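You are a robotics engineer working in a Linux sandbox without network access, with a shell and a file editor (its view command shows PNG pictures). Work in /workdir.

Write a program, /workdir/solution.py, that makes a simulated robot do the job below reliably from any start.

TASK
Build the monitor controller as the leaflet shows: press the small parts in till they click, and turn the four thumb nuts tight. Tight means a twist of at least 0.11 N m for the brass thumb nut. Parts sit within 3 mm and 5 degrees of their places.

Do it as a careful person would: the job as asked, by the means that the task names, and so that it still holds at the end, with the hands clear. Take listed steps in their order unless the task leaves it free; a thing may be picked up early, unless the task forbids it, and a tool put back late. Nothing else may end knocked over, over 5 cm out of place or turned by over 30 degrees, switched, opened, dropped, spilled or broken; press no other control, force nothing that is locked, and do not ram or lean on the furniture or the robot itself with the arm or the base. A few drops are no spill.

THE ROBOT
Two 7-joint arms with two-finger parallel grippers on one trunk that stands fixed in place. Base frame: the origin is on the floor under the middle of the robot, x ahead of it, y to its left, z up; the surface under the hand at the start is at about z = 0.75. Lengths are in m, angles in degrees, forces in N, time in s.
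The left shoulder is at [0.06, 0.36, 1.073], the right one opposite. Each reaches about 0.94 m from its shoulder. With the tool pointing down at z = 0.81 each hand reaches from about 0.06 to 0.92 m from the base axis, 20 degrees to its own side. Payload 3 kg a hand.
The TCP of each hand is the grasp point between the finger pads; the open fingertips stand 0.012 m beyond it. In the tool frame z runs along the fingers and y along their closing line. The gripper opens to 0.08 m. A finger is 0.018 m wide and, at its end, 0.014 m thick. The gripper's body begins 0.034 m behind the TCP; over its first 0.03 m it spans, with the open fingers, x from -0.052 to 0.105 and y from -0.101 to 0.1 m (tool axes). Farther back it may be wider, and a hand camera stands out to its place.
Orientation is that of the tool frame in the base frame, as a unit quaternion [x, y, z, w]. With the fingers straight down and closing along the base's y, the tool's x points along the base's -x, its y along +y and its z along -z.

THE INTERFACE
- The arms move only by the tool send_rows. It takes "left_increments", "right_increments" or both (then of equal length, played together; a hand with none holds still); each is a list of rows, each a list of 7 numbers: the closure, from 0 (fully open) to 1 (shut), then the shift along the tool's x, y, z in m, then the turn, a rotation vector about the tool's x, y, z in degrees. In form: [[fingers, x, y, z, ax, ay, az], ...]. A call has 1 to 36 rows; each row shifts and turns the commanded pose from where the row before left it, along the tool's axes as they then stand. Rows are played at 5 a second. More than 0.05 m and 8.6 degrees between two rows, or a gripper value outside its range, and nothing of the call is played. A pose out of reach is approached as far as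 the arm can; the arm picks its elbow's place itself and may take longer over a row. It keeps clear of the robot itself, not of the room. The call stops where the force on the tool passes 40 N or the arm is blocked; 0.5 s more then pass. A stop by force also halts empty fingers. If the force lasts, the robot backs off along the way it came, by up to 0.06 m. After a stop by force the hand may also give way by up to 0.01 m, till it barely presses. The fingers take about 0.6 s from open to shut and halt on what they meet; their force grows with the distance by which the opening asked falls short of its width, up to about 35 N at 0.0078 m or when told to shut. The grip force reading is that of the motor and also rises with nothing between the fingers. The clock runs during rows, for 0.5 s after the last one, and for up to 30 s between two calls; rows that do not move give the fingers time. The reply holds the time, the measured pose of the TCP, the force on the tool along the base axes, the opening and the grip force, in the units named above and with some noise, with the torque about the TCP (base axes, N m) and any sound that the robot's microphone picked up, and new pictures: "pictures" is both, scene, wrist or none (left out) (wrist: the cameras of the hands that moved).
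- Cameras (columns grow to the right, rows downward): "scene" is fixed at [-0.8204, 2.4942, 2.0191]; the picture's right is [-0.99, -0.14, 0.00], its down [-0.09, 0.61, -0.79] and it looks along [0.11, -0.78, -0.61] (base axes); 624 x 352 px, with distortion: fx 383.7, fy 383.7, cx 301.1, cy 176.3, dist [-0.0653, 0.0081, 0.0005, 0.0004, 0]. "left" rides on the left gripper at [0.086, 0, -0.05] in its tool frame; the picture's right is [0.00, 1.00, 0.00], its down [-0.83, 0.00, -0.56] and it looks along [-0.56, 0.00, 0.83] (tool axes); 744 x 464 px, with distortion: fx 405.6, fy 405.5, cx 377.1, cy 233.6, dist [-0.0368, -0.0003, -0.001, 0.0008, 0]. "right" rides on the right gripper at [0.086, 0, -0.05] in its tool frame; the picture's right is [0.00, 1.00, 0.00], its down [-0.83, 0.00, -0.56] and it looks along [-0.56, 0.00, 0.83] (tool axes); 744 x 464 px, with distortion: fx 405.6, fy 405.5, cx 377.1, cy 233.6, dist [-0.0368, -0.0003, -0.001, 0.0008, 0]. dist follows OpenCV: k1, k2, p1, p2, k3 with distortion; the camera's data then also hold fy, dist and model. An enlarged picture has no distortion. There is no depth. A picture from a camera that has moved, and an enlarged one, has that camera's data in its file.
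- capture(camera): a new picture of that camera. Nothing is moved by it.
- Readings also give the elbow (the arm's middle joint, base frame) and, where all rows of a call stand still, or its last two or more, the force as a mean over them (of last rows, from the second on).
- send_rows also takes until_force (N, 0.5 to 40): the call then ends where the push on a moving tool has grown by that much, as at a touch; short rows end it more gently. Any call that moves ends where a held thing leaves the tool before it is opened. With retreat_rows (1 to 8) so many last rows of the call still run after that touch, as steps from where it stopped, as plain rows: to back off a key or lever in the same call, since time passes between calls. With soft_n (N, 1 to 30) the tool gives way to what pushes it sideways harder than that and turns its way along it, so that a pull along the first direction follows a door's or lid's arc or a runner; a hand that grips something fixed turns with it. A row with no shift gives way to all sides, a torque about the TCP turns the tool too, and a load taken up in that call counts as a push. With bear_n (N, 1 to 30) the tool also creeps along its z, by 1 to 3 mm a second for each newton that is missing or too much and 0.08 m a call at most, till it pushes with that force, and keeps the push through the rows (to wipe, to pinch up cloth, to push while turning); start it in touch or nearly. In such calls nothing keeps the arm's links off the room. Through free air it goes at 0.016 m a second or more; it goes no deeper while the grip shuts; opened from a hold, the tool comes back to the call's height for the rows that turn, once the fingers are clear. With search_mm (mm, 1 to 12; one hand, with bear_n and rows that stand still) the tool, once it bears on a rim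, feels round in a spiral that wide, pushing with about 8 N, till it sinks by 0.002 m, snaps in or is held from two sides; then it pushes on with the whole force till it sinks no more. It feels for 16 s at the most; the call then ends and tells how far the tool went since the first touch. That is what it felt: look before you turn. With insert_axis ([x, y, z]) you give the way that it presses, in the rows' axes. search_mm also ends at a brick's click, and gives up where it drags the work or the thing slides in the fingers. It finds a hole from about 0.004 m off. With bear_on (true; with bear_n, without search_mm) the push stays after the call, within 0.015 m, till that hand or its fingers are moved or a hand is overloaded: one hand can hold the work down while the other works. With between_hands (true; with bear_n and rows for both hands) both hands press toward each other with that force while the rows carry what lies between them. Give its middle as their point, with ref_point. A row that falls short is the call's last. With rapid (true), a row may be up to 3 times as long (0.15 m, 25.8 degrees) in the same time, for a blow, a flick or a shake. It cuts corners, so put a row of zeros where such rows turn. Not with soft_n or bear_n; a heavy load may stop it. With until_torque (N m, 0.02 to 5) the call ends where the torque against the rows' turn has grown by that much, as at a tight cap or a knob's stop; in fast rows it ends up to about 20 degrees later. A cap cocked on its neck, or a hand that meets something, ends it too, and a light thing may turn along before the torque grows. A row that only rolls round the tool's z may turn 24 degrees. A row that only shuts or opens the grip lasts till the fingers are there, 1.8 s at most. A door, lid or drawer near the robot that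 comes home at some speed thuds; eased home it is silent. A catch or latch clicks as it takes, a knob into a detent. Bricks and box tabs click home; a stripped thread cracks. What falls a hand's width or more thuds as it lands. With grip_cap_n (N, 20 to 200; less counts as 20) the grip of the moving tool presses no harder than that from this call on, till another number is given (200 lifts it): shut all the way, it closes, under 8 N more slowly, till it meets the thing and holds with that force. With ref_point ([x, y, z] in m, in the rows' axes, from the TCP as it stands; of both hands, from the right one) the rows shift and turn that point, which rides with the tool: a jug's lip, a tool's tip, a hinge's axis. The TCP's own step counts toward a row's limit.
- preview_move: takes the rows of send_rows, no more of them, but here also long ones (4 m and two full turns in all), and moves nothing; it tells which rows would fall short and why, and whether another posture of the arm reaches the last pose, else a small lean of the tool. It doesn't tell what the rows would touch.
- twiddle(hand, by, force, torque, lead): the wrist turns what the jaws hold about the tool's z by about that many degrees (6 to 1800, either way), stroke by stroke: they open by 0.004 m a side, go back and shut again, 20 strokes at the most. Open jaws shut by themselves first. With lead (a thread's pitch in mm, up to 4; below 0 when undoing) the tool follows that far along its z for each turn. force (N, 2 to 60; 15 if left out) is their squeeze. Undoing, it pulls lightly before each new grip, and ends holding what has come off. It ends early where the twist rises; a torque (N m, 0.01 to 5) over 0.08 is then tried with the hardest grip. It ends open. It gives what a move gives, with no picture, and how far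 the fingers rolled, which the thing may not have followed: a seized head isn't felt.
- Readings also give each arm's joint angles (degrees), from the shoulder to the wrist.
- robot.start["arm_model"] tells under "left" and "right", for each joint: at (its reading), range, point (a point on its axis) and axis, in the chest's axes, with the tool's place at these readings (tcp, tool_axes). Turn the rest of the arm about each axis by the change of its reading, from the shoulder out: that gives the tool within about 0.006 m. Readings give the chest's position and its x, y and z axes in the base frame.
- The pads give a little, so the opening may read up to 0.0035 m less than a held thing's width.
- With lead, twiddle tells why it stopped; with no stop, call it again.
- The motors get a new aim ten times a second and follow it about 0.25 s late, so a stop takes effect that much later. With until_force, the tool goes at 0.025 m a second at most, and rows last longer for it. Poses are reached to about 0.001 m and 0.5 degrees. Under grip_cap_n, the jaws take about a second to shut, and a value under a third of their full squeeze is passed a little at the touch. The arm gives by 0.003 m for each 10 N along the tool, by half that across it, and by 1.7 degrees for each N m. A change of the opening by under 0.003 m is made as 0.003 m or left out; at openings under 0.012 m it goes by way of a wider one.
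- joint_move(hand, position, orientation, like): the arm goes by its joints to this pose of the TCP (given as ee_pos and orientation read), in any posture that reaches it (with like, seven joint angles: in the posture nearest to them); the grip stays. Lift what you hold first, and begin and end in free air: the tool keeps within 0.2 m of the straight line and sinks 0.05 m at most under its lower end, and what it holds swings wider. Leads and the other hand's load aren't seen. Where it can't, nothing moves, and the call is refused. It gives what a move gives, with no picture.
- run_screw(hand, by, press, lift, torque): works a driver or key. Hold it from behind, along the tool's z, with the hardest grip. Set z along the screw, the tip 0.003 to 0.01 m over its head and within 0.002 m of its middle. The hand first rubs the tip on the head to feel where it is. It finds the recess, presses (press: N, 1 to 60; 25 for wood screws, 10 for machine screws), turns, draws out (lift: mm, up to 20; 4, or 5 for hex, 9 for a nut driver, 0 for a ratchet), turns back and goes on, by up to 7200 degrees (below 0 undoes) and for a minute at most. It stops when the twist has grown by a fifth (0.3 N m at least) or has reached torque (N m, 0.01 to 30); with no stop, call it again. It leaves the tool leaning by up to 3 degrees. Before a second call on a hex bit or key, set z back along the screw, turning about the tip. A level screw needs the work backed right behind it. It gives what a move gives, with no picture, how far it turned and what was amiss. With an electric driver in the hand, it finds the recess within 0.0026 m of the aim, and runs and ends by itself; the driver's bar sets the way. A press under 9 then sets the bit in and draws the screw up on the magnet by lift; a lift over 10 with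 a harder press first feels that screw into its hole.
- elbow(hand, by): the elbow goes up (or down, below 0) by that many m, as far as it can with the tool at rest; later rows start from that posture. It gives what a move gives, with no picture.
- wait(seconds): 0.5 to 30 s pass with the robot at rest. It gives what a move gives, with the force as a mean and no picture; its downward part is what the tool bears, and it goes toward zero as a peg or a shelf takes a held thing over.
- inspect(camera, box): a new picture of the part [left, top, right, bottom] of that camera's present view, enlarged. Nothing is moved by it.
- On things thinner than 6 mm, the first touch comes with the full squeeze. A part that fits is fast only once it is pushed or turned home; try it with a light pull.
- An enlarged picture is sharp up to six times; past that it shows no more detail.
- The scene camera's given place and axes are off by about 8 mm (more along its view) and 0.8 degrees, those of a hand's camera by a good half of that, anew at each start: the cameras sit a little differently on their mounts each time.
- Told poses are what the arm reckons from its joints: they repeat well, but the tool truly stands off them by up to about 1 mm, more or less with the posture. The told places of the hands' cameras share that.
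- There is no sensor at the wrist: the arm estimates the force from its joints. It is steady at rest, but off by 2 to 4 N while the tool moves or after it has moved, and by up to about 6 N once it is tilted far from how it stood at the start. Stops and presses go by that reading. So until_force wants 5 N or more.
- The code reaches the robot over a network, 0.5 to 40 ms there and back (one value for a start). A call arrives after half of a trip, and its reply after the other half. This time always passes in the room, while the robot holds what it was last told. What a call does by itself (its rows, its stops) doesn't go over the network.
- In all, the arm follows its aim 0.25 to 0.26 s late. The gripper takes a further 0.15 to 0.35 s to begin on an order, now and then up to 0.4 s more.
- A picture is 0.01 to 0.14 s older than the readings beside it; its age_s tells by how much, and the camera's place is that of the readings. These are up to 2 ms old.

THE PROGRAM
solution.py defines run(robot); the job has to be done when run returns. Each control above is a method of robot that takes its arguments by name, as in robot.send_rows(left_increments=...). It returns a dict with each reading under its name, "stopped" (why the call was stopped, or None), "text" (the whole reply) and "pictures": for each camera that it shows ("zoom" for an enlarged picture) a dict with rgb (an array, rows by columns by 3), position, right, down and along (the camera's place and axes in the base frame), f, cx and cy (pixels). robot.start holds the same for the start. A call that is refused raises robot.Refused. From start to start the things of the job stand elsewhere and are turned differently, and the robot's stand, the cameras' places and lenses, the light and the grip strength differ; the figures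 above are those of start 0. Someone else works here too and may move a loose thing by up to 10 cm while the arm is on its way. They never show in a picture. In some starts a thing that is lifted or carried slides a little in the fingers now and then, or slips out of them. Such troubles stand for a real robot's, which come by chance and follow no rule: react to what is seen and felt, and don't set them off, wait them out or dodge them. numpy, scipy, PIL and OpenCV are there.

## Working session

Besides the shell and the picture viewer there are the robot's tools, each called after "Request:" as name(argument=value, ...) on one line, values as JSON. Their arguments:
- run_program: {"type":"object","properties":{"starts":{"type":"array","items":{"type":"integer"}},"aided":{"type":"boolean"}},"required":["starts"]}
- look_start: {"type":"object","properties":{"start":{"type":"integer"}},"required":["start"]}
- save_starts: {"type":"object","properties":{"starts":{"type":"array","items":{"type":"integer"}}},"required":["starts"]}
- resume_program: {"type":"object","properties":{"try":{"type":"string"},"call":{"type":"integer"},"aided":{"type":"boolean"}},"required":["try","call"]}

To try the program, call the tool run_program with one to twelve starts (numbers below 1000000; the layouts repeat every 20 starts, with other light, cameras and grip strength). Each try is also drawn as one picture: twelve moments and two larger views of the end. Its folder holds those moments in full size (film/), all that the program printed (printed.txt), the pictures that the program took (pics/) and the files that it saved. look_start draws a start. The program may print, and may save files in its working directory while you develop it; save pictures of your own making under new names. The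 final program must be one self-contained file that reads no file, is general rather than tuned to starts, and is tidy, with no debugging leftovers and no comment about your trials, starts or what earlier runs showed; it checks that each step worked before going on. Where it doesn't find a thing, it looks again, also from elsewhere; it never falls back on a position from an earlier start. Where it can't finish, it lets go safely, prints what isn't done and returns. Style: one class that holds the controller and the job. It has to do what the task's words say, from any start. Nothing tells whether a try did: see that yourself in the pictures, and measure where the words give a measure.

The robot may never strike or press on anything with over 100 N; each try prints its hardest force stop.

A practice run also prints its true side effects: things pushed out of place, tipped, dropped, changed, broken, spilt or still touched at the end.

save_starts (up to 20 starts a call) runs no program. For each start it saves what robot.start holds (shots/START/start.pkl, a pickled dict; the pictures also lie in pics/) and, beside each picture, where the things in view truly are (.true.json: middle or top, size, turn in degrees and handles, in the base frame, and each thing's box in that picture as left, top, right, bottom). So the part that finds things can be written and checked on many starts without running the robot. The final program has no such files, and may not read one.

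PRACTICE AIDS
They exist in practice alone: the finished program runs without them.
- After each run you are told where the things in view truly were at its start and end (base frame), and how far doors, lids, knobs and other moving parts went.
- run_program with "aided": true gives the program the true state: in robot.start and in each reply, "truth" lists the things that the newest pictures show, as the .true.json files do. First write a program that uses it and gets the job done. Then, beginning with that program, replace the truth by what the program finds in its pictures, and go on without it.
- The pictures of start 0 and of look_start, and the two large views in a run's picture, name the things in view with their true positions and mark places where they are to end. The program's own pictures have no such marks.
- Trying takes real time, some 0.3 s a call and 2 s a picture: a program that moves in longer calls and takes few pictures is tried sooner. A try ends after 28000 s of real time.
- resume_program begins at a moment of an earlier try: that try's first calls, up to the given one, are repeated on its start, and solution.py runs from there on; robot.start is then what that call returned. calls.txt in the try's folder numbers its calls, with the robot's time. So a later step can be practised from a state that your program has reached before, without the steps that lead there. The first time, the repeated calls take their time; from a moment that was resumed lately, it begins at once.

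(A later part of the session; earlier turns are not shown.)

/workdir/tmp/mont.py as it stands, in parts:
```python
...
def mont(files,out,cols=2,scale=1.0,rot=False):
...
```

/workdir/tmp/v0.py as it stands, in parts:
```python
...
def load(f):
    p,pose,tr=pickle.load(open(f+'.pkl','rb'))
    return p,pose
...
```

View /workdir/tmp/m.png

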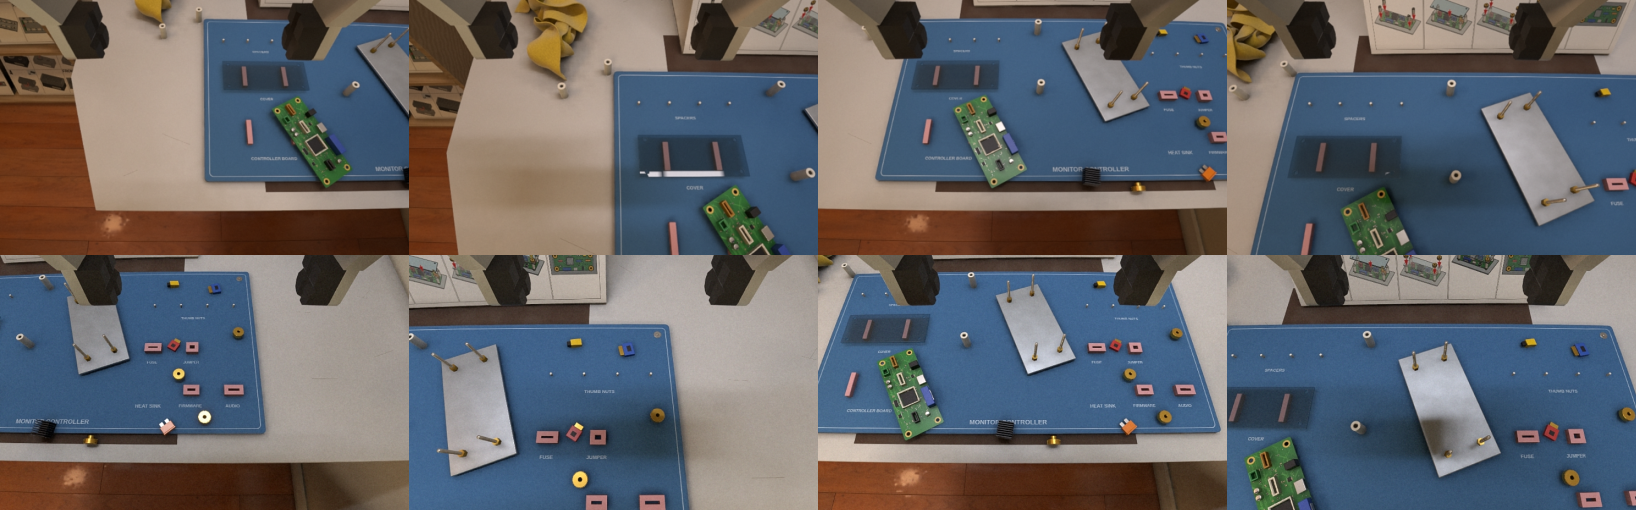

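Request:
run_program(starts=[22,23,24,26,28,30,36,38], aided=true)

```text
start 22: the program ran to its end; ended at 87 s after 89 calls; force stops 0; side effects: none; picture: runs/010_start22/film.png
truly, at the start (base frame, m): steel controller base middle [0.661, 0.007, 0.784], turned -143.0 degrees; green controller board middle [0.501, 0.186, 0.764], turned 107.0 degrees; white spacer middle [0.593, 0.313, 0.771], turned -121.0 degrees; white spacer middle [0.748, 0.232, 0.771], turned -90.0 degrees; white spacer middle [0.524, 0.082, 0.771], turned 180.0 degrees; white spacer middle [0.718, 0.143, 0.771], turned -156.0 degrees; clear cover middle [0.666, 0.21, 0.767], turned -90.0 degrees; black heat sink middle [0.637, -0.113, 0.766], turned 166.0 degrees; red firmware module middle [0.612, -0.279, 0.76], turned 124.0 degrees; blue audio module middle [0.721, -0.179, 0.76], turned 155.0 degrees; orange fuse middle [0.508, -0.161, 0.76], turned -87.0 degrees; yellow voltage jumper middle [0.768, -0.188, 0.761], turned 81.0 degrees; brass thumb nut middle [0.479, -0.072, 0.756], turned 72.0 degrees; brass thumb nut middle [0.668, -0.246, 0.763], turned 0.0 degrees; brass thumb nut middle [0.551, -0.247, 0.763], turned -96.0 degrees; brass thumb nut middle [0.582, -0.19, 0.763], turned -166.0 degrees
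truly, at the end (base frame, m): steel controller base middle [0.661, 0.007, 0.784], turned -143.0 degrees; green controller board middle [0.501, 0.186, 0.764], turned 107.0 degrees; white spacer middle [0.593, 0.313, 0.771], turned -121.0 degrees; white spacer middle [0.748, 0.232, 0.771], turned -90.0 degrees; white spacer middle [0.718, 0.143, 0.771], turned -156.0 degrees; clear cover middle [0.666, 0.21, 0.767], turned -90.0 degrees; black heat sink middle [0.637, -0.113, 0.766], turned 166.0 degrees; red firmware module middle [0.612, -0.279, 0.76], turned 124.0 degrees; blue audio module middle [0.721, -0.179, 0.76], turned 155.0 degrees; orange fuse middle [0.508, -0.161, 0.76], turned -87.0 degrees; yellow voltage jumper middle [0.768, -0.188, 0.761], turned 81.0 degrees; brass thumb nut middle [0.479, -0.072, 0.756], turned 72.0 degrees; brass thumb nut middle [0.668, -0.246, 0.763], turned 0.0 degrees; brass thumb nut middle [0.551, -0.247, 0.763], turned -96.0 degrees; brass thumb nut middle [0.582, -0.19, 0.763], turned -166.0 degrees

start 23: the program ran to its end; ended at 89 s after 89 calls; force stops 0; side effects: none; picture: runs/010_start23/film.png
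truly, at the start (base frame, m): steel controller base middle [0.592, 0.122, 0.784], turned 126.0 degrees; green controller board middle [0.534, 0.33, 0.771], turned -17.0 degrees; white spacer middle [0.654, 0.455, 0.764], turned 127.0 degrees; white spacer middle [0.736, 0.483, 0.764], turned 59.0 degrees; white spacer middle [0.661, -0.051, 0.771], turned 134.0 degrees; white spacer middle [0.734, 0.214, 0.771], turned 21.0 degrees; clear cover middle [0.657, 0.307, 0.767], turned -89.0 degrees; red firmware module middle [0.586, -0.154, 0.76], turned 7.0 degrees; blue audio module middle [0.614, -0.191, 0.76], turned -83.0 degrees; orange fuse middle [0.813, 0.041, 0.756], turned -102.0 degrees; yellow voltage jumper middle [0.695, -0.148, 0.761], turned 81.0 degrees; brass thumb nut middle [0.797, 0.125, 0.763], turned -176.0 degrees; brass thumb nut middle [0.579, -0.081, 0.763], turned 59.0 degrees; brass thumb nut middle [0.76, -0.152, 0.763], turned -114.0 degrees; brass thumb nut middle [0.664, -0.136, 0.763], turned -106.0 degrees; blue kit board middle [0.643, 0.092, 0.758], turned -89.0 degrees
truly, at the end (base frame, m): steel controller base middle [0.592, 0.122, 0.784], turned 126.0 degrees; green controller board middle [0.534, 0.33, 0.771], turned -17.0 degrees; white spacer middle [0.654, 0.455, 0.764], turned 127.0 degrees; white spacer middle [0.736, 0.483, 0.764], turned 59.0 degrees; white spacer middle [0.661, -0.051, 0.771], turned 134.0 degrees; white spacer middle [0.734, 0.214, 0.771], turned 21.0 degrees; clear cover middle [0.657, 0.307, 0.767], turned -89.0 degrees; black heat sink middle [0.489, -0.059, 0.766], turned -131.0 degrees; red firmware module middle [0.586, -0.154, 0.76], turned 7.0 degrees; blue audio module middle [0.614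, -0.191, 0.76], turned -83.0 degrees; orange fuse middle [0.813, 0.041, 0.756], turned -102.0 degrees; yellow voltage jumper middle [0.695, -0.148, 0.761], turned 81.0 degrees; brass thumb nut middle [0.797, 0.125, 0.763], turned -176.0 degrees; brass thumb nut middle [0.579, -0.081, 0.763], turned 59.0 degrees; brass thumb nut middle [0.76, -0.152, 0.763], turned -114.0 degrees; brass thumb nut middle [0.664, -0.136, 0.763], turned -106.0 degrees
short left [789.0, -14.0, 856.0] None
short left [400.0, 430.0, 1080.0] None

start 24: the program ran to its end; ended at 86 s after 87 calls; force stops 0; side effects: none; picture: runs/010_start24/film.png
truly, at the start (base frame, m): steel controller base middle [0.698, -0.055, 0.784], turned -90.0 degrees; green controller board middle [0.564, 0.036, 0.764], turned -68.0 degrees; white spacer middle [0.784, 0.312, 0.764], turned 116.0 degrees; white spacer middle [0.717, 0.338, 0.764], turned 157.0 degrees; white spacer middle [0.871, 0.115, 0.764], turned -6.0 degrees; white spacer middle [0.781, -0.092, 0.771], turned 37.0 degrees; clear cover middle [0.716, 0.16, 0.767], turned -90.0 degrees; black heat sink middle [0.865, -0.247, 0.763], turned 3.0 degrees; red firmware module middle [0.788, -0.274, 0.76], turned -24.0 degrees; blue audio module middle [0.662, -0.367, 0.76], turned 106.0 degrees; orange fuse middle [0.763, -0.131, 0.76], turned -98.0 degrees; yellow voltage jumper middle [0.642, -0.275, 0.761], turned -34.0 degrees; brass thumb nut middle [0.828, -0.123, 0.763], turned -13.0 degrees; brass thumb nut middle [0.728, -0.339, 0.763], turned -104.0 degrees; brass thumb nut middle [0.641, -0.233, 0.763], turned -10.0 degrees; brass thumb nut middle [0.816, -0.323, 0.763], turned -38.0 degrees
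truly, at the end (base frame, m): steel controller base middle [0.698, -0.055, 0.784], turned -90.0 degrees; green controller board middle [0.564, 0.036, 0.764], turned -68.0 degrees; white spacer middle [0.784, 0.312, 0.764], turned 116.0 degrees; white spacer middle [0.717, 0.338, 0.764], turned 157.0 degrees; white spacer middle [0.871, 0.115, 0.764], turned -6.0 degrees; white spacer middle [0.781, -0.092, 0.771], turned 37.0 degrees; clear cover middle [0.716, 0.16, 0.767], turned -90.0 degrees; black heat sink middle [0.865, -0.247, 0.763], turned 3.0 degrees; red firmware module middle [0.788, -0.274, 0.76], turned -24.0 degrees; blue audio module middle [0.662, -0.367, 0.76], turned 106.0 degrees; orange fuse middle [0.763, -0.131, 0.76], turned -98.0 degrees; yellow voltage jumper middle [0.642, -0.275, 0.761], turned -34.0 degrees; brass thumb nut middle [0.828, -0.123, 0.763], turned -13.0 degrees; brass thumb nut middle [0.728, -0.339, 0.763], turned -104.0 degrees; brass thumb nut middle [0.641, -0.233, 0.763], turned -10.0 degrees; brass thumb nut middle [0.816, -0.323, 0.763], turned -38.0 degrees
short left [847.0, 60.0, 864.0] None

start 26: the program ran to its end; ended at 89 s after 89 calls; force stops 0; side effects: none; picture: runs/010_start26/film.png
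truly, at the start (base frame, m): steel controller base middle [0.577, 0.132, 0.784], turned -46.0 degrees; green controller board middle [0.513, 0.31, 0.772], turned -90.0 degrees; white spacer middle [0.66, 0.411, 0.771], turned 42.0 degrees; white spacer middle [0.564, 0.405, 0.771], turned -158.0 degrees; white spacer middle [0.734, 0.106, 0.771], turned 146.0 degrees; white spacer middle [0.699, 0.195, 0.771], turned 8.0 degrees; clear cover middle [0.616, 0.31, 0.767], turned -90.0 degrees; black heat sink middle [0.453, -0.018, 0.766], turned 105.0 degrees; red firmware module middle [0.562, -0.21, 0.76], turned 116.0 degrees; blue audio module middle [0.584, -0.152, 0.76], turned -174.0 degrees; orange fuse middle [0.645, 0.023, 0.76], turned 25.0 degrees; yellow voltage jumper middle [0.639, -0.236, 0.755], turned -175.0 degrees; brass thumb nut middle [0.712, -0.213, 0.763], turned -130.0 degrees; brass thumb nut middle [0.738, -0.117, 0.763], turned 107.0 degrees; brass thumb nut middle [0.626, -0.087, 0.763], turned -106.0 degrees; blue kit board middle [0.598, 0.095, 0.758], turned -90.0 degrees
truly, at the end (base frame, m): steel controller base middle [0.577, 0.132, 0.784], turned -46.0 degrees; green controller board middle [0.513, 0.31, 0.772], turned -90.0 degrees; white spacer middle [0.66, 0.411, 0.771], turned 42.0 degrees; white spacer middle [0.564, 0.405, 0.771], turned -158.0 degrees; white spacer middle [0.734, 0.106, 0.771], turned 146.0 degrees; white spacer middle [0.699, 0.195, 0.771], turned 8.0 degrees; clear cover middle [0.616, 0.31, 0.767], turned -90.0 degrees; red firmware module middle [0.562, -0.21, 0.76], turned 116.0 degrees; blue audio module middle [0.584, -0.152, 0.76], turned -174.0 degrees; orange fuse middle [0.645,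 0.023, 0.76], turned 25.0 degrees; yellow voltage jumper middle [0.639, -0.236, 0.755], turned -175.0 degrees; brass thumb nut middle [0.712, -0.213, 0.763], turned -130.0 degrees; brass thumb nut middle [0.738, -0.117, 0.763], turned 107.0 degrees; brass thumb nut middle [0.626, -0.087, 0.763], turned -106.0 degrees
short left [400.0, 430.0, 1080.0] None

start 28: the program ran to its end; ended at 86 s after 89 calls; force stops 0; side effects: none; picture: runs/010_start28/film.png
truly, at the start (base frame, m): steel controller base middle [0.565, -0.062, 0.786], turned 91.0 degrees; green controller board middle [0.416, 0.184, 0.772], turned 136.0 degrees; white spacer middle [0.533, 0.393, 0.764], turned -34.0 degrees; white spacer middle [0.636, 0.247, 0.771], turned -52.0 degrees; white spacer middle [0.431, 0.024, 0.771], turned 101.0 degrees; white spacer middle [0.471, -0.059, 0.771], turned -18.0 degrees; clear cover middle [0.516, 0.21, 0.767], turned -90.0 degrees; brass thumb nut middle [0.619, -0.204, 0.763], turned 167.0 degrees; brass thumb nut middle [0.578, -0.199, 0.763], turned -61.0 degrees; leaflet middle [0.785, -0.019, 0.883], turned -87.0 degrees; blue kit board middle [0.498, -0.005, 0.758], turned -90.0 degrees; yellow cloth middle [0.754, 0.422, 0.772], its own corners [[0.644, 0.391, 0.751], [0.768, 0.385, 0.751], [0.798, 0.502, 0.751], [0.725, 0.368, 0.772]], 18% lying open
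truly, at the end (base frame, m): steel controller base middle [0.565, -0.062, 0.786], turned 91.0 degrees; green controller board middle [0.416, 0.184, 0.772], turned 136.0 degrees; white spacer middle [0.533, 0.393, 0.764], turned -34.0 degrees; white spacer middle [0.636, 0.247, 0.771], turned -52.0 degrees; white spacer middle [0.431, 0.024, 0.771], turned 101.0 degrees; white spacer middle [0.471, -0.059, 0.771], turned -18.0 degrees; clear cover middle [0.516, 0.21, 0.767], turned -90.0 degrees; red firmware module middle [0.452, -0.241, 0.76], turned 25.0 degrees; blue audio module middle [0.385, -0.309, 0.76], turned 169.0 degrees; orange fuse middle [0.374, -0.149, 0.76], turned 142.0 degrees; yellow voltage jumper middle [0.485, -0.272, 0.761], turned 26.0 degrees; brass thumb nut middle [0.411, 0.064, 0.763], turned -81.0 degrees; brass thumb nut middle [0.445, -0.279, 0.763], turned 153.0 degrees; brass thumb nut middle [0.619, -0.204, 0.763], turned 167.0 degrees; brass thumb nut middle [0.578, -0.199, 0.763], turned -61.0 degrees
truly, parts that move: spares box right lid wing turns from 90 (shut) to 0 (open) degrees: 0 at the start, 0 to 0 on the way, 0 at the end; spares box lid flap turns from 90 (shut) to 0 (open) degrees: 0 at the start, 0 to 0 on the way, 0 at the end; spares box lid turns from 90 (shut) to 0 (open) degrees: -0 at the start, -0 to -0 on the way, -0 at the end
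short left [472.0, 280.0, 917.0] None

start 30: the program ran to its end; ended at 85 s after 87 calls; force stops 0; side effects: none; picture: runs/010_start30/film.png
truly, at the start (base frame, m): steel controller base middle [0.642, 0.127, 0.784], turned 32.0 degrees; green controller board middle [0.579, 0.312, 0.77], turned -89.0 degrees; white spacer middle [0.664, 0.322, 0.771], turned -130.0 degrees; white spacer middle [0.718, 0.451, 0.764], turned -145.0 degrees; white spacer middle [0.872, 0.202, 0.756], turned 90.0 degrees; white spacer middle [0.773, 0.114, 0.771], turned 32.0 degrees; clear cover middle [0.716, 0.31, 0.767], turned -90.0 degrees; red firmware module middle [0.696, -0.068, 0.76], turned -120.0 degrees; blue audio module middle [0.784, -0.091, 0.76], turned -6.0 degrees; orange fuse middle [0.823, 0.095, 0.76], turned 94.0 degrees; yellow voltage jumper middle [0.813, -0.112, 0.761], turned 141.0 degrees; brass thumb nut middle [0.843, 0.059, 0.763], turned 111.0 degrees; brass thumb nut middle [0.644, -0.108, 0.763], turned 53.0 degrees; brass thumb nut middle [0.759, -0.174, 0.763], turned 85.0 degrees; brass thumb nut middle [0.665, -0.218, 0.763], turned -9.0 degrees; blue kit board middle [0.698, 0.095, 0.758], turned -90.0 degrees
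truly, at the end (base frame, m): steel controller base middle [0.642, 0.127, 0.784], turned 32.0 degrees; green controller board middle [0.579, 0.312, 0.77], turned -89.0 degrees; white spacer middle [0.664, 0.322, 0.771], turned -130.0 degrees; white spacer middle [0.718, 0.451, 0.764], turned -145.0 degrees; white spacer middle [0.872, 0.202, 0.756], turned 90.0 degrees; white spacer middle [0.773, 0.114, 0.771], turned 32.0 degrees; clear cover middle [0.716, 0.31, 0.767], turned -90.0 degrees; black heat sink middle [0.515, -0.101, 0.759], turned 68.0 degrees; red firmware module middle [0.696, -0.068, 0.76], turned -120.0 degrees; blue audio module middle [0.784, -0.091, 0.76], turned -6.0 degrees; orange fuse middle [0.823, 0.095, 0.76], turned 94.0 degrees; yellow voltage jumper middle [0.813, -0.112, 0.761], turned 141.0 degrees; brass thumb nut middle [0.843, 0.059, 0.763], turned 111.0 degrees; brass thumb nut middle [0.644, -0.108, 0.763], turned 53.0 degrees; brass thumb nut middle [0.759, -0.174, 0.763], turned 85.0 degrees; brass thumb nut middle [0.665, -0.218, 0.763], turned -9.0 degrees
short left [848.0, 147.0, 856.0] None
short left [819.0, 4.0, 863.0] None
short right [711.73, 75.0, 990.21] None

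start 36: the program ran to its end; ended at 85 s after 85 calls; force stops 0; side effects: none; picture: runs/010_start36/film.png
truly, at the start (base frame, m): steel controller base middle [0.762, 0.096, 0.784], turned 177.0 degrees; green controller board middle [0.566, 0.322, 0.768], turned -59.0 degrees; white spacer middle [0.663, 0.319, 0.771], turned -159.0 degrees; white spacer middle [0.676, 0.457, 0.764], turned 37.0 degrees; white spacer middle [0.655, 0.001, 0.771], turned 170.0 degrees; white spacer middle [0.67, 0.203, 0.771], turned -5.0 degrees; clear cover middle [0.716, 0.31, 0.767], turned -90.0 degrees; black heat sink middle [0.53, 0.207, 0.763], turned 10.0 degrees; red firmware module middle [0.719, -0.107, 0.76], turned -161.0 degrees; blue audio module middle [0.565, -0.125, 0.76], turned 47.0 degrees; orange fuse middle [0.541, -0.055, 0.76], turned -46.0 degrees; yellow voltage jumper middle [0.8, -0.201, 0.761], turned -159.0 degrees; brass thumb nut middle [0.868, -0.009, 0.758], turned 88.0 degrees; brass thumb nut middle [0.771, -0.164, 0.763], turned -174.0 degrees; brass thumb nut middle [0.633, -0.206, 0.763], turned -119.0 degrees; brass thumb nut middle [0.672, -0.187, 0.763], turned -123.0 degrees
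truly, at the end (base frame, m): steel controller base middle [0.762, 0.096, 0.784], turned 177.0 degrees; green controller board middle [0.566, 0.322, 0.768], turned -59.0 degrees; white spacer middle [0.663, 0.319, 0.771], turned -159.0 degrees; white spacer middle [0.676, 0.457, 0.764], turned 37.0 degrees; white spacer middle [0.655, 0.001, 0.771], turned 170.0 degrees; white spacer middle [0.67, 0.203, 0.771], turned -5.0 degrees; clear cover middle [0.716, 0.31, 0.767], turned -90.0 degrees; red firmware module middle [0.719, -0.107, 0.76], turned -161.0 degrees; blue audio module middle [0.565, -0.125, 0.76], turned 47.0 degrees; orange fuse middle [0.541, -0.055, 0.76], turned -46.0 degrees; yellow voltage jumper middle [0.8, -0.201, 0.761], turned -159.0 degrees; brass thumb nut middle [0.868, -0.009, 0.758], turned 88.0 degrees; brass thumb nut middle [0.771, -0.164, 0.763], turned -174.0 degrees; brass thumb nut middle [0.633, -0.206, 0.763], turned -119.0 degrees; brass thumb nut middle [0.672, -0.187, 0.763], turned -123.0 degrees
short left [646.0, 258.0, 871.0] None
short right [711.73, 75.0, 990.21] None
short right [844.0, 46.0, 858.0] None
short right [844.0, -64.0, 858.0] None

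start 38: the program ran to its end; ended at 89 s after 89 calls; force stops 0; side effects: none; picture: runs/010_start38/film.png
truly, at the start (base frame, m): steel controller base middle [0.57, 0.087, 0.784], turned 87.0 degrees; green controller board middle [0.495, 0.299, 0.772], turned -150.0 degrees; white spacer middle [0.728, 0.389, 0.771], turned -74.0 degrees; white spacer middle [0.643, 0.447, 0.764], turned -38.0 degrees; white spacer middle [0.698, 0.005, 0.771], turned -8.0 degrees; white spacer middle [0.683, 0.12, 0.771], turned 87.0 degrees; clear cover middle [0.621, 0.303, 0.767], turned -91.0 degrees; black heat sink middle [0.728, 0.166, 0.766], turned 92.0 degrees; red firmware module middle [0.698, -0.196, 0.76], turned 158.0 degrees; blue audio module middle [0.606, -0.161, 0.76], turned 162.0 degrees; orange fuse middle [0.741, 0.122, 0.76], turned -103.0 degrees; yellow voltage jumper middle [0.568, -0.216, 0.761], turned -4.0 degrees; brass thumb nut middle [0.428, 0.093, 0.758], turned 90.0 degrees; brass thumb nut middle [0.546, -0.173, 0.763], turned -174.0 degrees; brass thumb nut middle [0.628, -0.098, 0.763], turned 139.0 degrees; brass thumb nut middle [0.711, -0.117, 0.763], turned 150.0 degrees
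truly, at the end (base frame, m): steel controller base middle [0.57, 0.087, 0.784], turned 87.0 degrees; green controller board middle [0.495, 0.299, 0.772], turned -150.0 degrees; white spacer middle [0.728, 0.389, 0.771], turned -74.0 degrees; white spacer middle [0.643, 0.447, 0.764], turned -38.0 degrees; white spacer middle [0.698, 0.005, 0.771], turned -8.0 degrees; white spacer middle [0.683, 0.12, 0.771], turned 87.0 degrees; clear cover middle [0.621, 0.303, 0.767], turned -91.0 degrees; black heat sink middle [0.728, 0.166, 0.766], turned 92.0 degrees; red firmware module middle [0.698, -0.196, 0.76], turned 158.0 degrees; blue audio module middle [0.606, -0.161, 0.76], turned 162.0 degrees; orange fuse middle [0.741, 0.122, 0.76], turned -103.0 degrees; yellow voltage jumper middle [0.568, -0.216, 0.761], turned -4.0 degrees; brass thumb nut middle [0.546, -0.173, 0.763], turned -174.0 degrees; brass thumb nut middle [0.628, -0.098, 0.763], turned 139.0 degrees; brass thumb nut middle [0.711, -0.117, 0.763], turned 150.0 degrees
short right [466.73, 68.0, 1020.21] None
```

```bash
cd /workdir && ls -la && cat mk.py && cat src/00_head.py && cat dev/hooks.py && cat dev/collect.py
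```

```text
total 56
drwxr-xr-x  9 agent agent 4096 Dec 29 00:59 .
drwxr-xr-x 22 root  root  4096 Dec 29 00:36 ..
-rw-r--r--  1 agent agent 2077 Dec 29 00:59 core.py
drwxr-xr-x  2 agent agent 4096 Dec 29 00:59 dev
-rw-r--r--  1 agent agent  269 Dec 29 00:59 mk.py
drwxr-xr-x  2 agent agent 4096 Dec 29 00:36 pics
drwxr-xr-x 19 agent agent 4096 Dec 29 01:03 runs
drwxr-xr-x 22 agent agent 4096 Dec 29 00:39 shots
-rw-r--r--  1 agent agent 5095 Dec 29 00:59 solution.py
drwxr-xr-x  2 agent agent 4096 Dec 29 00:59 src
drwxr-xr-x  3 agent agent 4096 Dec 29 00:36 start0
drwxr-xr-x  2 agent agent 4096 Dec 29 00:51 tmp
import sys,glob
s=''.join(open(f).read() for f in sorted(glob.glob('/workdir/src/*.py')))
open('/workdir/core.py','w').write(s)
if len(sys.argv)>1: s+='\n\n'+open('/workdir/dev/hooks.py').read()+'\n\n'+open(sys.argv[1]).read()
open('/workdir/solution.py','w').write(s)
"""Builds the monitor controller with two arms and their hand cameras.

Lengths are in mm, angles in degrees, forces in N. A pose is a 4 x 4 matrix, in the robot's
base frame unless its name says otherwise.
"""
from itertools import product
from types import SimpleNamespace as Record

import cv2
import numpy as np
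from scipy.ndimage import median_filter
from scipy.optimize import least_squares
from scipy.spatial import ConvexHull
from scipy.spatial.transform import Rotation


def shift(x=0.0, y=0.0, z=0.0):
    pose = np.eye(4)
    pose[:3, 3] = x, y, z
    return pose


def turn(x=0.0, y=0.0, z=0.0):
    """The pose of a rotation vector."""
    pose = np.eye(4)
    pose[:3, :3] = cv2.Rodrigues(np.radians([x, y, z], dtype=float))[0]
    return pose


def inverse(pose):
    back = np.eye(4)
    back[:3, :3] = pose[:3, :3].T
    back[:3, 3] = -pose[:3, :3].T @ pose[:3, 3]
    return back


def apply(pose, points):
    return np.asarray(points, float) @ pose[:3, :3].T + pose[:3, 3]


def placed(pose, point):
    """The same orientation at another point."""
    return shift(*(np.asarray(point) - pose[:3, 3])) @ pose


def rotation_vector(pose):
    return Rotation.from_matrix(pose[:3, :3]).as_rotvec(degrees=True)


def norm(vectors):
    return np.linalg.norm(vectors, axis=-1)


def unit(vectors):
    return vectors / (norm(vectors)[..., None] + 1e-12)


def heading(vector):
    return np.degrees(np.arctan2(vector[1], vector[0]))


def wrap(angle, period=360):
    return (angle + period / 2) % period - period / 2


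def between(a, b):
    """The angle between two directions."""
    return np.degrees(np.arccos(np.clip(unit(np.asarray(a, float)) @ unit(np.asarray(b, float)), -1, 1)))


def swing(a, b):
    """The shortest turn that takes direction a to direction b."""
    return turn(*(unit(np.cross(a, b)) * between(a, b)))


UP = np.array([0.0, 0.0, 1.0])
DOWN = turn(y=180)
TABLE = 750.0
MAT = TABLE + 7.0
TIP = 11.7
SIDE = {"left": 1, "right": -1}
OTHER = {"left": "right", "right": "left"}
CAMERA = shift(86, 0, -50) @ turn(y=-34.2) @ turn(z=90)


import pickle as _pickle
def keep(name, obj):
    _pickle.dump(obj, open(name + '.pkl', 'wb'))
def P(*a):
    print(*[np.round(x, 2).tolist() if isinstance(x, (np.ndarray, float, np.floating)) else x for x in a], flush=True)
def brief(T):
    return np.round(T[:3, 3], 2).tolist(), 'yaw', round(float(heading(T[:3, 0])), 2), 'tilt', round(float(between(T[:3, 2], UP)), 2)
def run(robot):
    st=[robot.start]; cmd={}
    def tool(h):
        T=np.eye(4); T[:3,:3]=Rotation.from_quat(st[0][h+'_orientation']).as_matrix(); T[:3,3]=np.array(st[0][h+'_ee_pos'])*1000; return T
    def go(h,G):
        A=tool(h); rv=rotation_vector(inverse(A)@G); d=G[:3,3]-A[:3,3]
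        n=int(max(norm(d)/40,norm(rv)/8))+1; rows=[]; C=A
        for i in range(1,n+1):
            N=placed(A@turn(*(rv*i/n)),A[:3,3]+d*i/n); S=inverse(C)@N; C=N
            rows.append([0,*(S[:3,3]/1000),*rotation_vector(S)])
        st[0]=robot.send_rows(**{h+'_increments':rows+[[0]*7]*2})
        if st[0]['stopped'] or norm(tool(h)[:3,3]-G[:3,3])>2: P('short',h,G[:3,3],st[0]['stopped'])
    truth={}; views=[]
    def note(r):
        for t in r['truth']: truth[t['name'],tuple(t['centre'])]=t
    def pic(h,tag,target=None,rad=0):
        if target is None: r=robot.capture(camera=h); p=r['pictures'][h]
        else:
            v=apply(inverse(tool(h)@CAMERA),target); K=robot.start['pictures'][h]
            u=v[:2]/v[2]*K['f']+[K['cx'],K['cy']]; hh=max(39,K['f']*rad/v[2]); hw=hh*744/464
            b=np.clip([u[0]-hw,u[1]-hh,u[0]+hw,u[1]+hh],0,[744,464,744,464]).round()
            r=robot.inspect(camera=h,box=b.astype(int).tolist()); p=r['pictures']['zoom']
        note(r); views.append(dict(tag=tag,hand=h,pic=p,tool=tool(h),target=target))
    def eye(h,pos,yaw=0,tilt=0):
        R=turn(z=yaw)@turn(y=tilt)@DOWN; go(h,placed(R,np.array(pos)-(R@CAMERA)[:3,3]))
    note(robot.start)
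    base=[t for t in truth.values() if 'base' in t['name']][0]
    cov=[t for t in truth.values() if 'cover' in t['name']][0]
    kit=np.array([cov['centre'][0]*1000-18,cov['centre'][1]*1000-215,757])
    go('right',shift(400,-430,1080)@DOWN)
    for h in ('left','right'):
        s=SIDE[h]
        for y in ((330,110) if s>0 else (-230,-20)):
            for x,z,t in ((-210,330,12),(-60,300,12)):
                eye(h,kit+[x,y,z],0,t); pic(h,'survey')
        for t in list(truth.values()):
            c=np.array(t['centre'])*1000; n=t['name']
            if any(k in n for k in('leaflet','cloth','kit')): continue
            big=any(k in n for k in('base','board','cover'))
            if (c[1]>0)!=(s>0): continue
            if big:
                for o,yaw in (((-130,70,200),0),((-130,-70,200),0),((-60,0,230),0)):
                    if c[0]+o[0]<640: eye(h,c+o,yaw); pic(h,n,c,85)
            else:
                for o in ((-110,55,150),(-110,-55,150)):
                    eye(h,c+o); pic(h,n,c+np.random.randn(3)*2,26)
        go(h,shift(400,430*s,1080)@DOWN)
    keep('data',dict(views=views,truth=list(truth.values()),kit=kit))
```

```bash
cd /workdir && ls runs shots/0 shots/0/pics tmp && cat tmp/mont.py && python3 -c "
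import json
d=json.load(open('shots/0/pics/000_scene.true.json'))
print(json.dumps(d)[:6000])"
```

```text
runs:
002_start1
003_start0
004_start0
005_start7
006_start7
007_start7
008_start7
009_start20
009_start21
010_start22
010_start23
010_start24
010_start26
010_start28
010_start30
010_start36
010_start38

shots/0:
pics
start.pkl

shots/0/pics:
000_left.json
000_left.png
000_left.true.json
000_right.json
000_right.png
000_right.true.json
000_scene.json
000_scene.png
000_scene.true.json

tmp:
a.py
lib0.py
m.png
m2.png
mont.py
v0.py
import sys,cv2,numpy as np
def mont(files,out,cols=2,scale=1.0,rot=False):
    ims=[cv2.imread(f) if isinstance(f,str) else f for f in files]
    if rot: ims=[cv2.rotate(i,cv2.ROTATE_180) for i in ims]
    ims=[cv2.resize(i,None,fx=scale,fy=scale,interpolation=cv2.INTER_AREA if scale<1 else cv2.INTER_CUBIC) for i in ims]
    h=max(i.shape[0] for i in ims);w=max(i.shape[1] for i in ims)
    rows=(len(ims)+cols-1)//cols
    M=np.zeros((rows*h,cols*w,3),np.uint8)
    for k,i in enumerate(ims):
        M[k//cols*h:k//cols*h+i.shape[0],k%cols*w:k%cols*w+i.shape[1]]=i
    cv2.imwrite(out,M)
if __name__=='__main__':
    mont(sys.argv[4:],sys.argv[1],int(sys.argv[2]),float(sys.argv[3]))
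{"time_s": 0.0, "things": [{"name": "steel controller base", "centre": [0.551, -0.01, 0.784], "size": [0.17, 0.084, 0.055], "yaw": -90.0, "tilt": 0, "foot_top_z": [0.757, 0.812], "box": [161, 76, 181, 91]}, {"name": "green controller board", "centre": [0.428, 0.184, 0.77], "size": [0.14, 0.058, 0.014], "yaw": 175.0, "tilt": 11, "foot_top_z": [0.757, 0.784], "box": [166, 93, 187, 101]}, {"name": "white spacer", "centre": [0.646, -0.075, 0.771], "size": [0.012, 0.012, 0.028], "yaw": 124.0, "tilt": 0, "foot_top_z": [0.757, 0.785]}, {"name": "clear cover", "centre": [0.57, 0.205, 0.767], "size": [0.146, 0.058, 0.003], "yaw": -90.0, "tilt": 0, "foot_top_z": [0.765, 0.768], "box": [149, 93, 164, 102]}, {"name": "red firmware module", "centre": [0.64, -0.268, 0.76], "size": [0.016, 0.006, 0.022], "yaw": 104.0, "tilt": 90, "foot_top_z": [0.757, 0.763]}, {"name": "yellow voltage jumper", "centre": [0.658, -0.171, 0.761], "size": [0.011, 0.008, 0.022], "yaw": 18.0, "tilt": 96, "foot_top_z": [0.756, 0.767]}, {"name": "brass thumb nut", "centre": [0.675, -0.294, 0.763], "size": [0.018, 0.018, 0.012], "yaw": -65.0, "tilt": 0, "foot_top_z": [0.757, 0.769]}, {"name": "brass thumb nut", "centre": [0.589, -0.294, 0.763], "size": [0.018, 0.018, 0.012], "yaw": 171.0, "tilt": 0, "foot_top_z": [0.757, 0.769]}, {"name": "yellow cloth", "centre": [0.804, 0.422, 0.772], "corners": [[0.691, 0.396, 0.764], [0.694, 0.391, 0.751], [0.892, 0.422, 0.773], [0.875, 0.496, 0.752]], "top_z": 0.826, "own_corners": [[0.694, 0.391, 0.751], [0.817, 0.386, 0.751], [0.848, 0.503, 0.751], [0.775, 0.368, 0.772]], "lies_open": 0.18, "box": [94, 102, 128, 118]}, {"name": "leaflet", "centre": [0.838, -0.005, 0.883], "size": [0.42, 0.193, 0.265], "yaw": -90.0, "tilt": 0, "foot_top_z": [0.75, 1.015], "box": [104, 47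, 160, 99]}, {"name": "blue kit board", "centre": [0.551, -0.01, 0.758], "size": [0.64, 0.32, 0.016], "yaw": -90.0, "tilt": 0, "foot_top_z": [0.75, 0.766], "box": [131, 68, 198, 109]}]}
```

```bash
cd /workdir && python3 - <<'E'
import pickle,cv2,numpy as np,sys
sys.path.insert(0,'tmp')
from mont import mont
d=pickle.load(open('runs/009_start20/data.pkl','rb'))
print([ (v['tag'],v['hand']) for v in d['views']])
for t in d['truth']: print(t)
ims=[cv2.cvtColor(v['pic']['rgb'],cv2.COLOR_RGB2BGR) for v in d['views'] if v['tag']=='survey']
mont(ims,'tmp/m.png',2,0.9,True)
print({k:(v if k!='rgb' else v.shape) for k,v in d['views'][0]['pic'].items()})
E
```

```text
[('survey', 'left'), ('survey', 'left'), ('survey', 'left'), ('survey', 'left'), ('green controller board', 'left'), ('green controller board', 'left'), ('green controller board', 'left'), ('clear cover', 'left'), ('clear cover', 'left'), ('clear cover', 'left'), ('brass thumb nut', 'left'), ('brass thumb nut', 'left'), ('white spacer', 'left'), ('white spacer', 'left'), ('white spacer', 'left'), ('white spacer', 'left'), ('black heat sink', 'left'), ('black heat sink', 'left'), ('orange fuse', 'left'), ('orange fuse', 'left'), ('survey', 'right'), ('survey', 'right'), ('survey', 'right'), ('survey', 'right'), ('steel controller base', 'right'), ('steel controller base', 'right'), ('steel controller base', 'right'), ('white spacer', 'right'), ('white spacer', 'right'), ('red firmware module', 'right'), ('red firmware module', 'right'), ('blue audio module', 'right'), ('blue audio module', 'right'), ('yellow voltage jumper', 'right'), ('yellow voltage jumper', 'right'), ('brass thumb nut', 'right'), ('brass thumb nut', 'right'), ('brass thumb nut', 'right'), ('brass thumb nut', 'right'), ('white spacer', 'right'),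 ('white spacer', 'right'), ('brass thumb nut', 'right'), ('brass thumb nut', 'right')]
{'name': 'steel controller base', 'centre': [0.551, -0.01, 0.784], 'size': [0.17, 0.084, 0.055], 'yaw': -90.0, 'tilt': 0, 'foot_top_z': [0.757, 0.812]}
{'name': 'green controller board', 'centre': [0.428, 0.184, 0.77], 'size': [0.14, 0.058, 0.014], 'yaw': 175.0, 'tilt': 11, 'foot_top_z': [0.757, 0.784]}
{'name': 'white spacer', 'centre': [0.646, -0.075, 0.771], 'size': [0.012, 0.012, 0.028], 'yaw': 124.0, 'tilt': 0, 'foot_top_z': [0.757, 0.785]}
{'name': 'clear cover', 'centre': [0.57, 0.205, 0.767], 'size': [0.146, 0.058, 0.003], 'yaw': -90.0, 'tilt': 0, 'foot_top_z': [0.765, 0.768]}
{'name': 'red firmware module', 'centre': [0.64, -0.268, 0.76], 'size': [0.016, 0.006, 0.022], 'yaw': 104.0, 'tilt': 90, 'foot_top_z': [0.757, 0.763]}
{'name': 'blue audio module', 'centre': [0.491, -0.193, 0.76], 'size': [0.021, 0.006, 0.022], 'yaw': 151.0, 'tilt': 90, 'foot_top_z': [0.757, 0.763]}
{'name': 'yellow voltage jumper', 'centre': [0.658, -0.171, 0.761], 'size': [0.011, 0.008, 0.022], 'yaw': 18.0, 'tilt': 96, 'foot_top_z': [0.756, 0.767]}
{'name': 'brass thumb nut', 'centre': [0.471, 0.032, 0.763], 'size': [0.018, 0.018, 0.012], 'yaw': -164.0, 'tilt': 0, 'foot_top_z': [0.757, 0.769]}
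{'name': 'brass thumb nut', 'centre': [0.675, -0.294, 0.763], 'size': [0.018, 0.018, 0.012], 'yaw': -65.0, 'tilt': 0, 'foot_top_z': [0.757, 0.769]}
{'name': 'brass thumb nut', 'centre': [0.589, -0.294, 0.763], 'size': [0.018, 0.018, 0.012], 'yaw': 171.0, 'tilt': 0, 'foot_top_z': [0.757, 0.769]}
{'name': 'blue kit board', 'centre': [0.551, -0.01, 0.758], 'size': [0.64, 0.32, 0.016], 'yaw': -90.0, 'tilt': 0, 'foot_top_z': [0.75, 0.766]}
{'name': 'yellow cloth', 'centre': [0.804, 0.422, 0.772], 'corners': [[0.691, 0.396, 0.764], [0.694, 0.391, 0.751], [0.892, 0.422, 0.773], [0.875, 0.496, 0.752]], 'top_z': 0.826, 'own_corners': [[0.694, 0.391, 0.751], [0.817, 0.386, 0.751], [0.848, 0.503, 0.751], [0.775, 0.368, 0.772]], 'lies_open': 0.18}
{'name': 'white spacer', 'centre': [0.5, 0.259, 0.771], 'size': [0.012, 0.012, 0.028], 'yaw': -95.0, 'tilt': 0, 'foot_top_z': [0.757, 0.785]}
{'name': 'white spacer', 'centre': [0.493, 0.321, 0.764], 'size': [0.012, 0.012, 0.028], 'yaw': -177.0, 'tilt': 0, 'foot_top_z': [0.75, 0.778]}
{'name': 'black heat sink', 'centre': [0.365, 0.055, 0.759], 'size': [0.022, 0.022, 0.017], 'yaw': 123.0, 'tilt': 0, 'foot_top_z': [0.75, 0.767]}
{'name': 'orange fuse', 'centre': [0.423, 0.08, 0.76], 'size': [0.02, 0.006, 0.019], 'yaw': -53.0, 'tilt': 87, 'foot_top_z': [0.756, 0.763]}
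{'name': 'leaflet', 'centre': [0.838, -0.005, 0.883], 'size': [0.42, 0.193, 0.265], 'yaw': -90.0, 'tilt': 0, 'foot_top_z': [0.75, 1.015]}
{'name': 'white spacer', 'centre': [0.431, -0.073, 0.771], 'size': [0.012, 0.012, 0.028], 'yaw': -123.0, 'tilt': 0, 'foot_top_z': [0.757, 0.785]}
{'name': 'brass thumb nut', 'centre': [0.42, -0.181, 0.763], 'size': [0.018, 0.018, 0.012], 'yaw': 18.0, 'tilt': 0, 'foot_top_z': [0.757, 0.769]}
{'name': 'coils carton', 'centre': [0.708, 0.434, 0.556], 'size': [0.093, 0.06, 0.051], 'yaw': -91.0, 'tilt': 0, 'foot_top_z': [0.53, 0.581]}
{'position': array([0.3422, 0.3193, 1.0876]), 'right': array([-5.e-04,  1.e+00,  6.e-04]), 'down': array([9.262e-01, 2.000e-04, 3.772e-01]), 'along': array([ 3.772e-01,  8.000e-04, -9.262e-01]), 'f': 405.6, 'cx': 377.1, 'cy': 233.6, 'fy': 405.5, 'dist': array([-0.0368, -0.0003, -0.001 ,  0.0008,  0.    ]), 'model': 'radial', 'age_s': 0.044, 'rgb': (464, 744, 3)}
```

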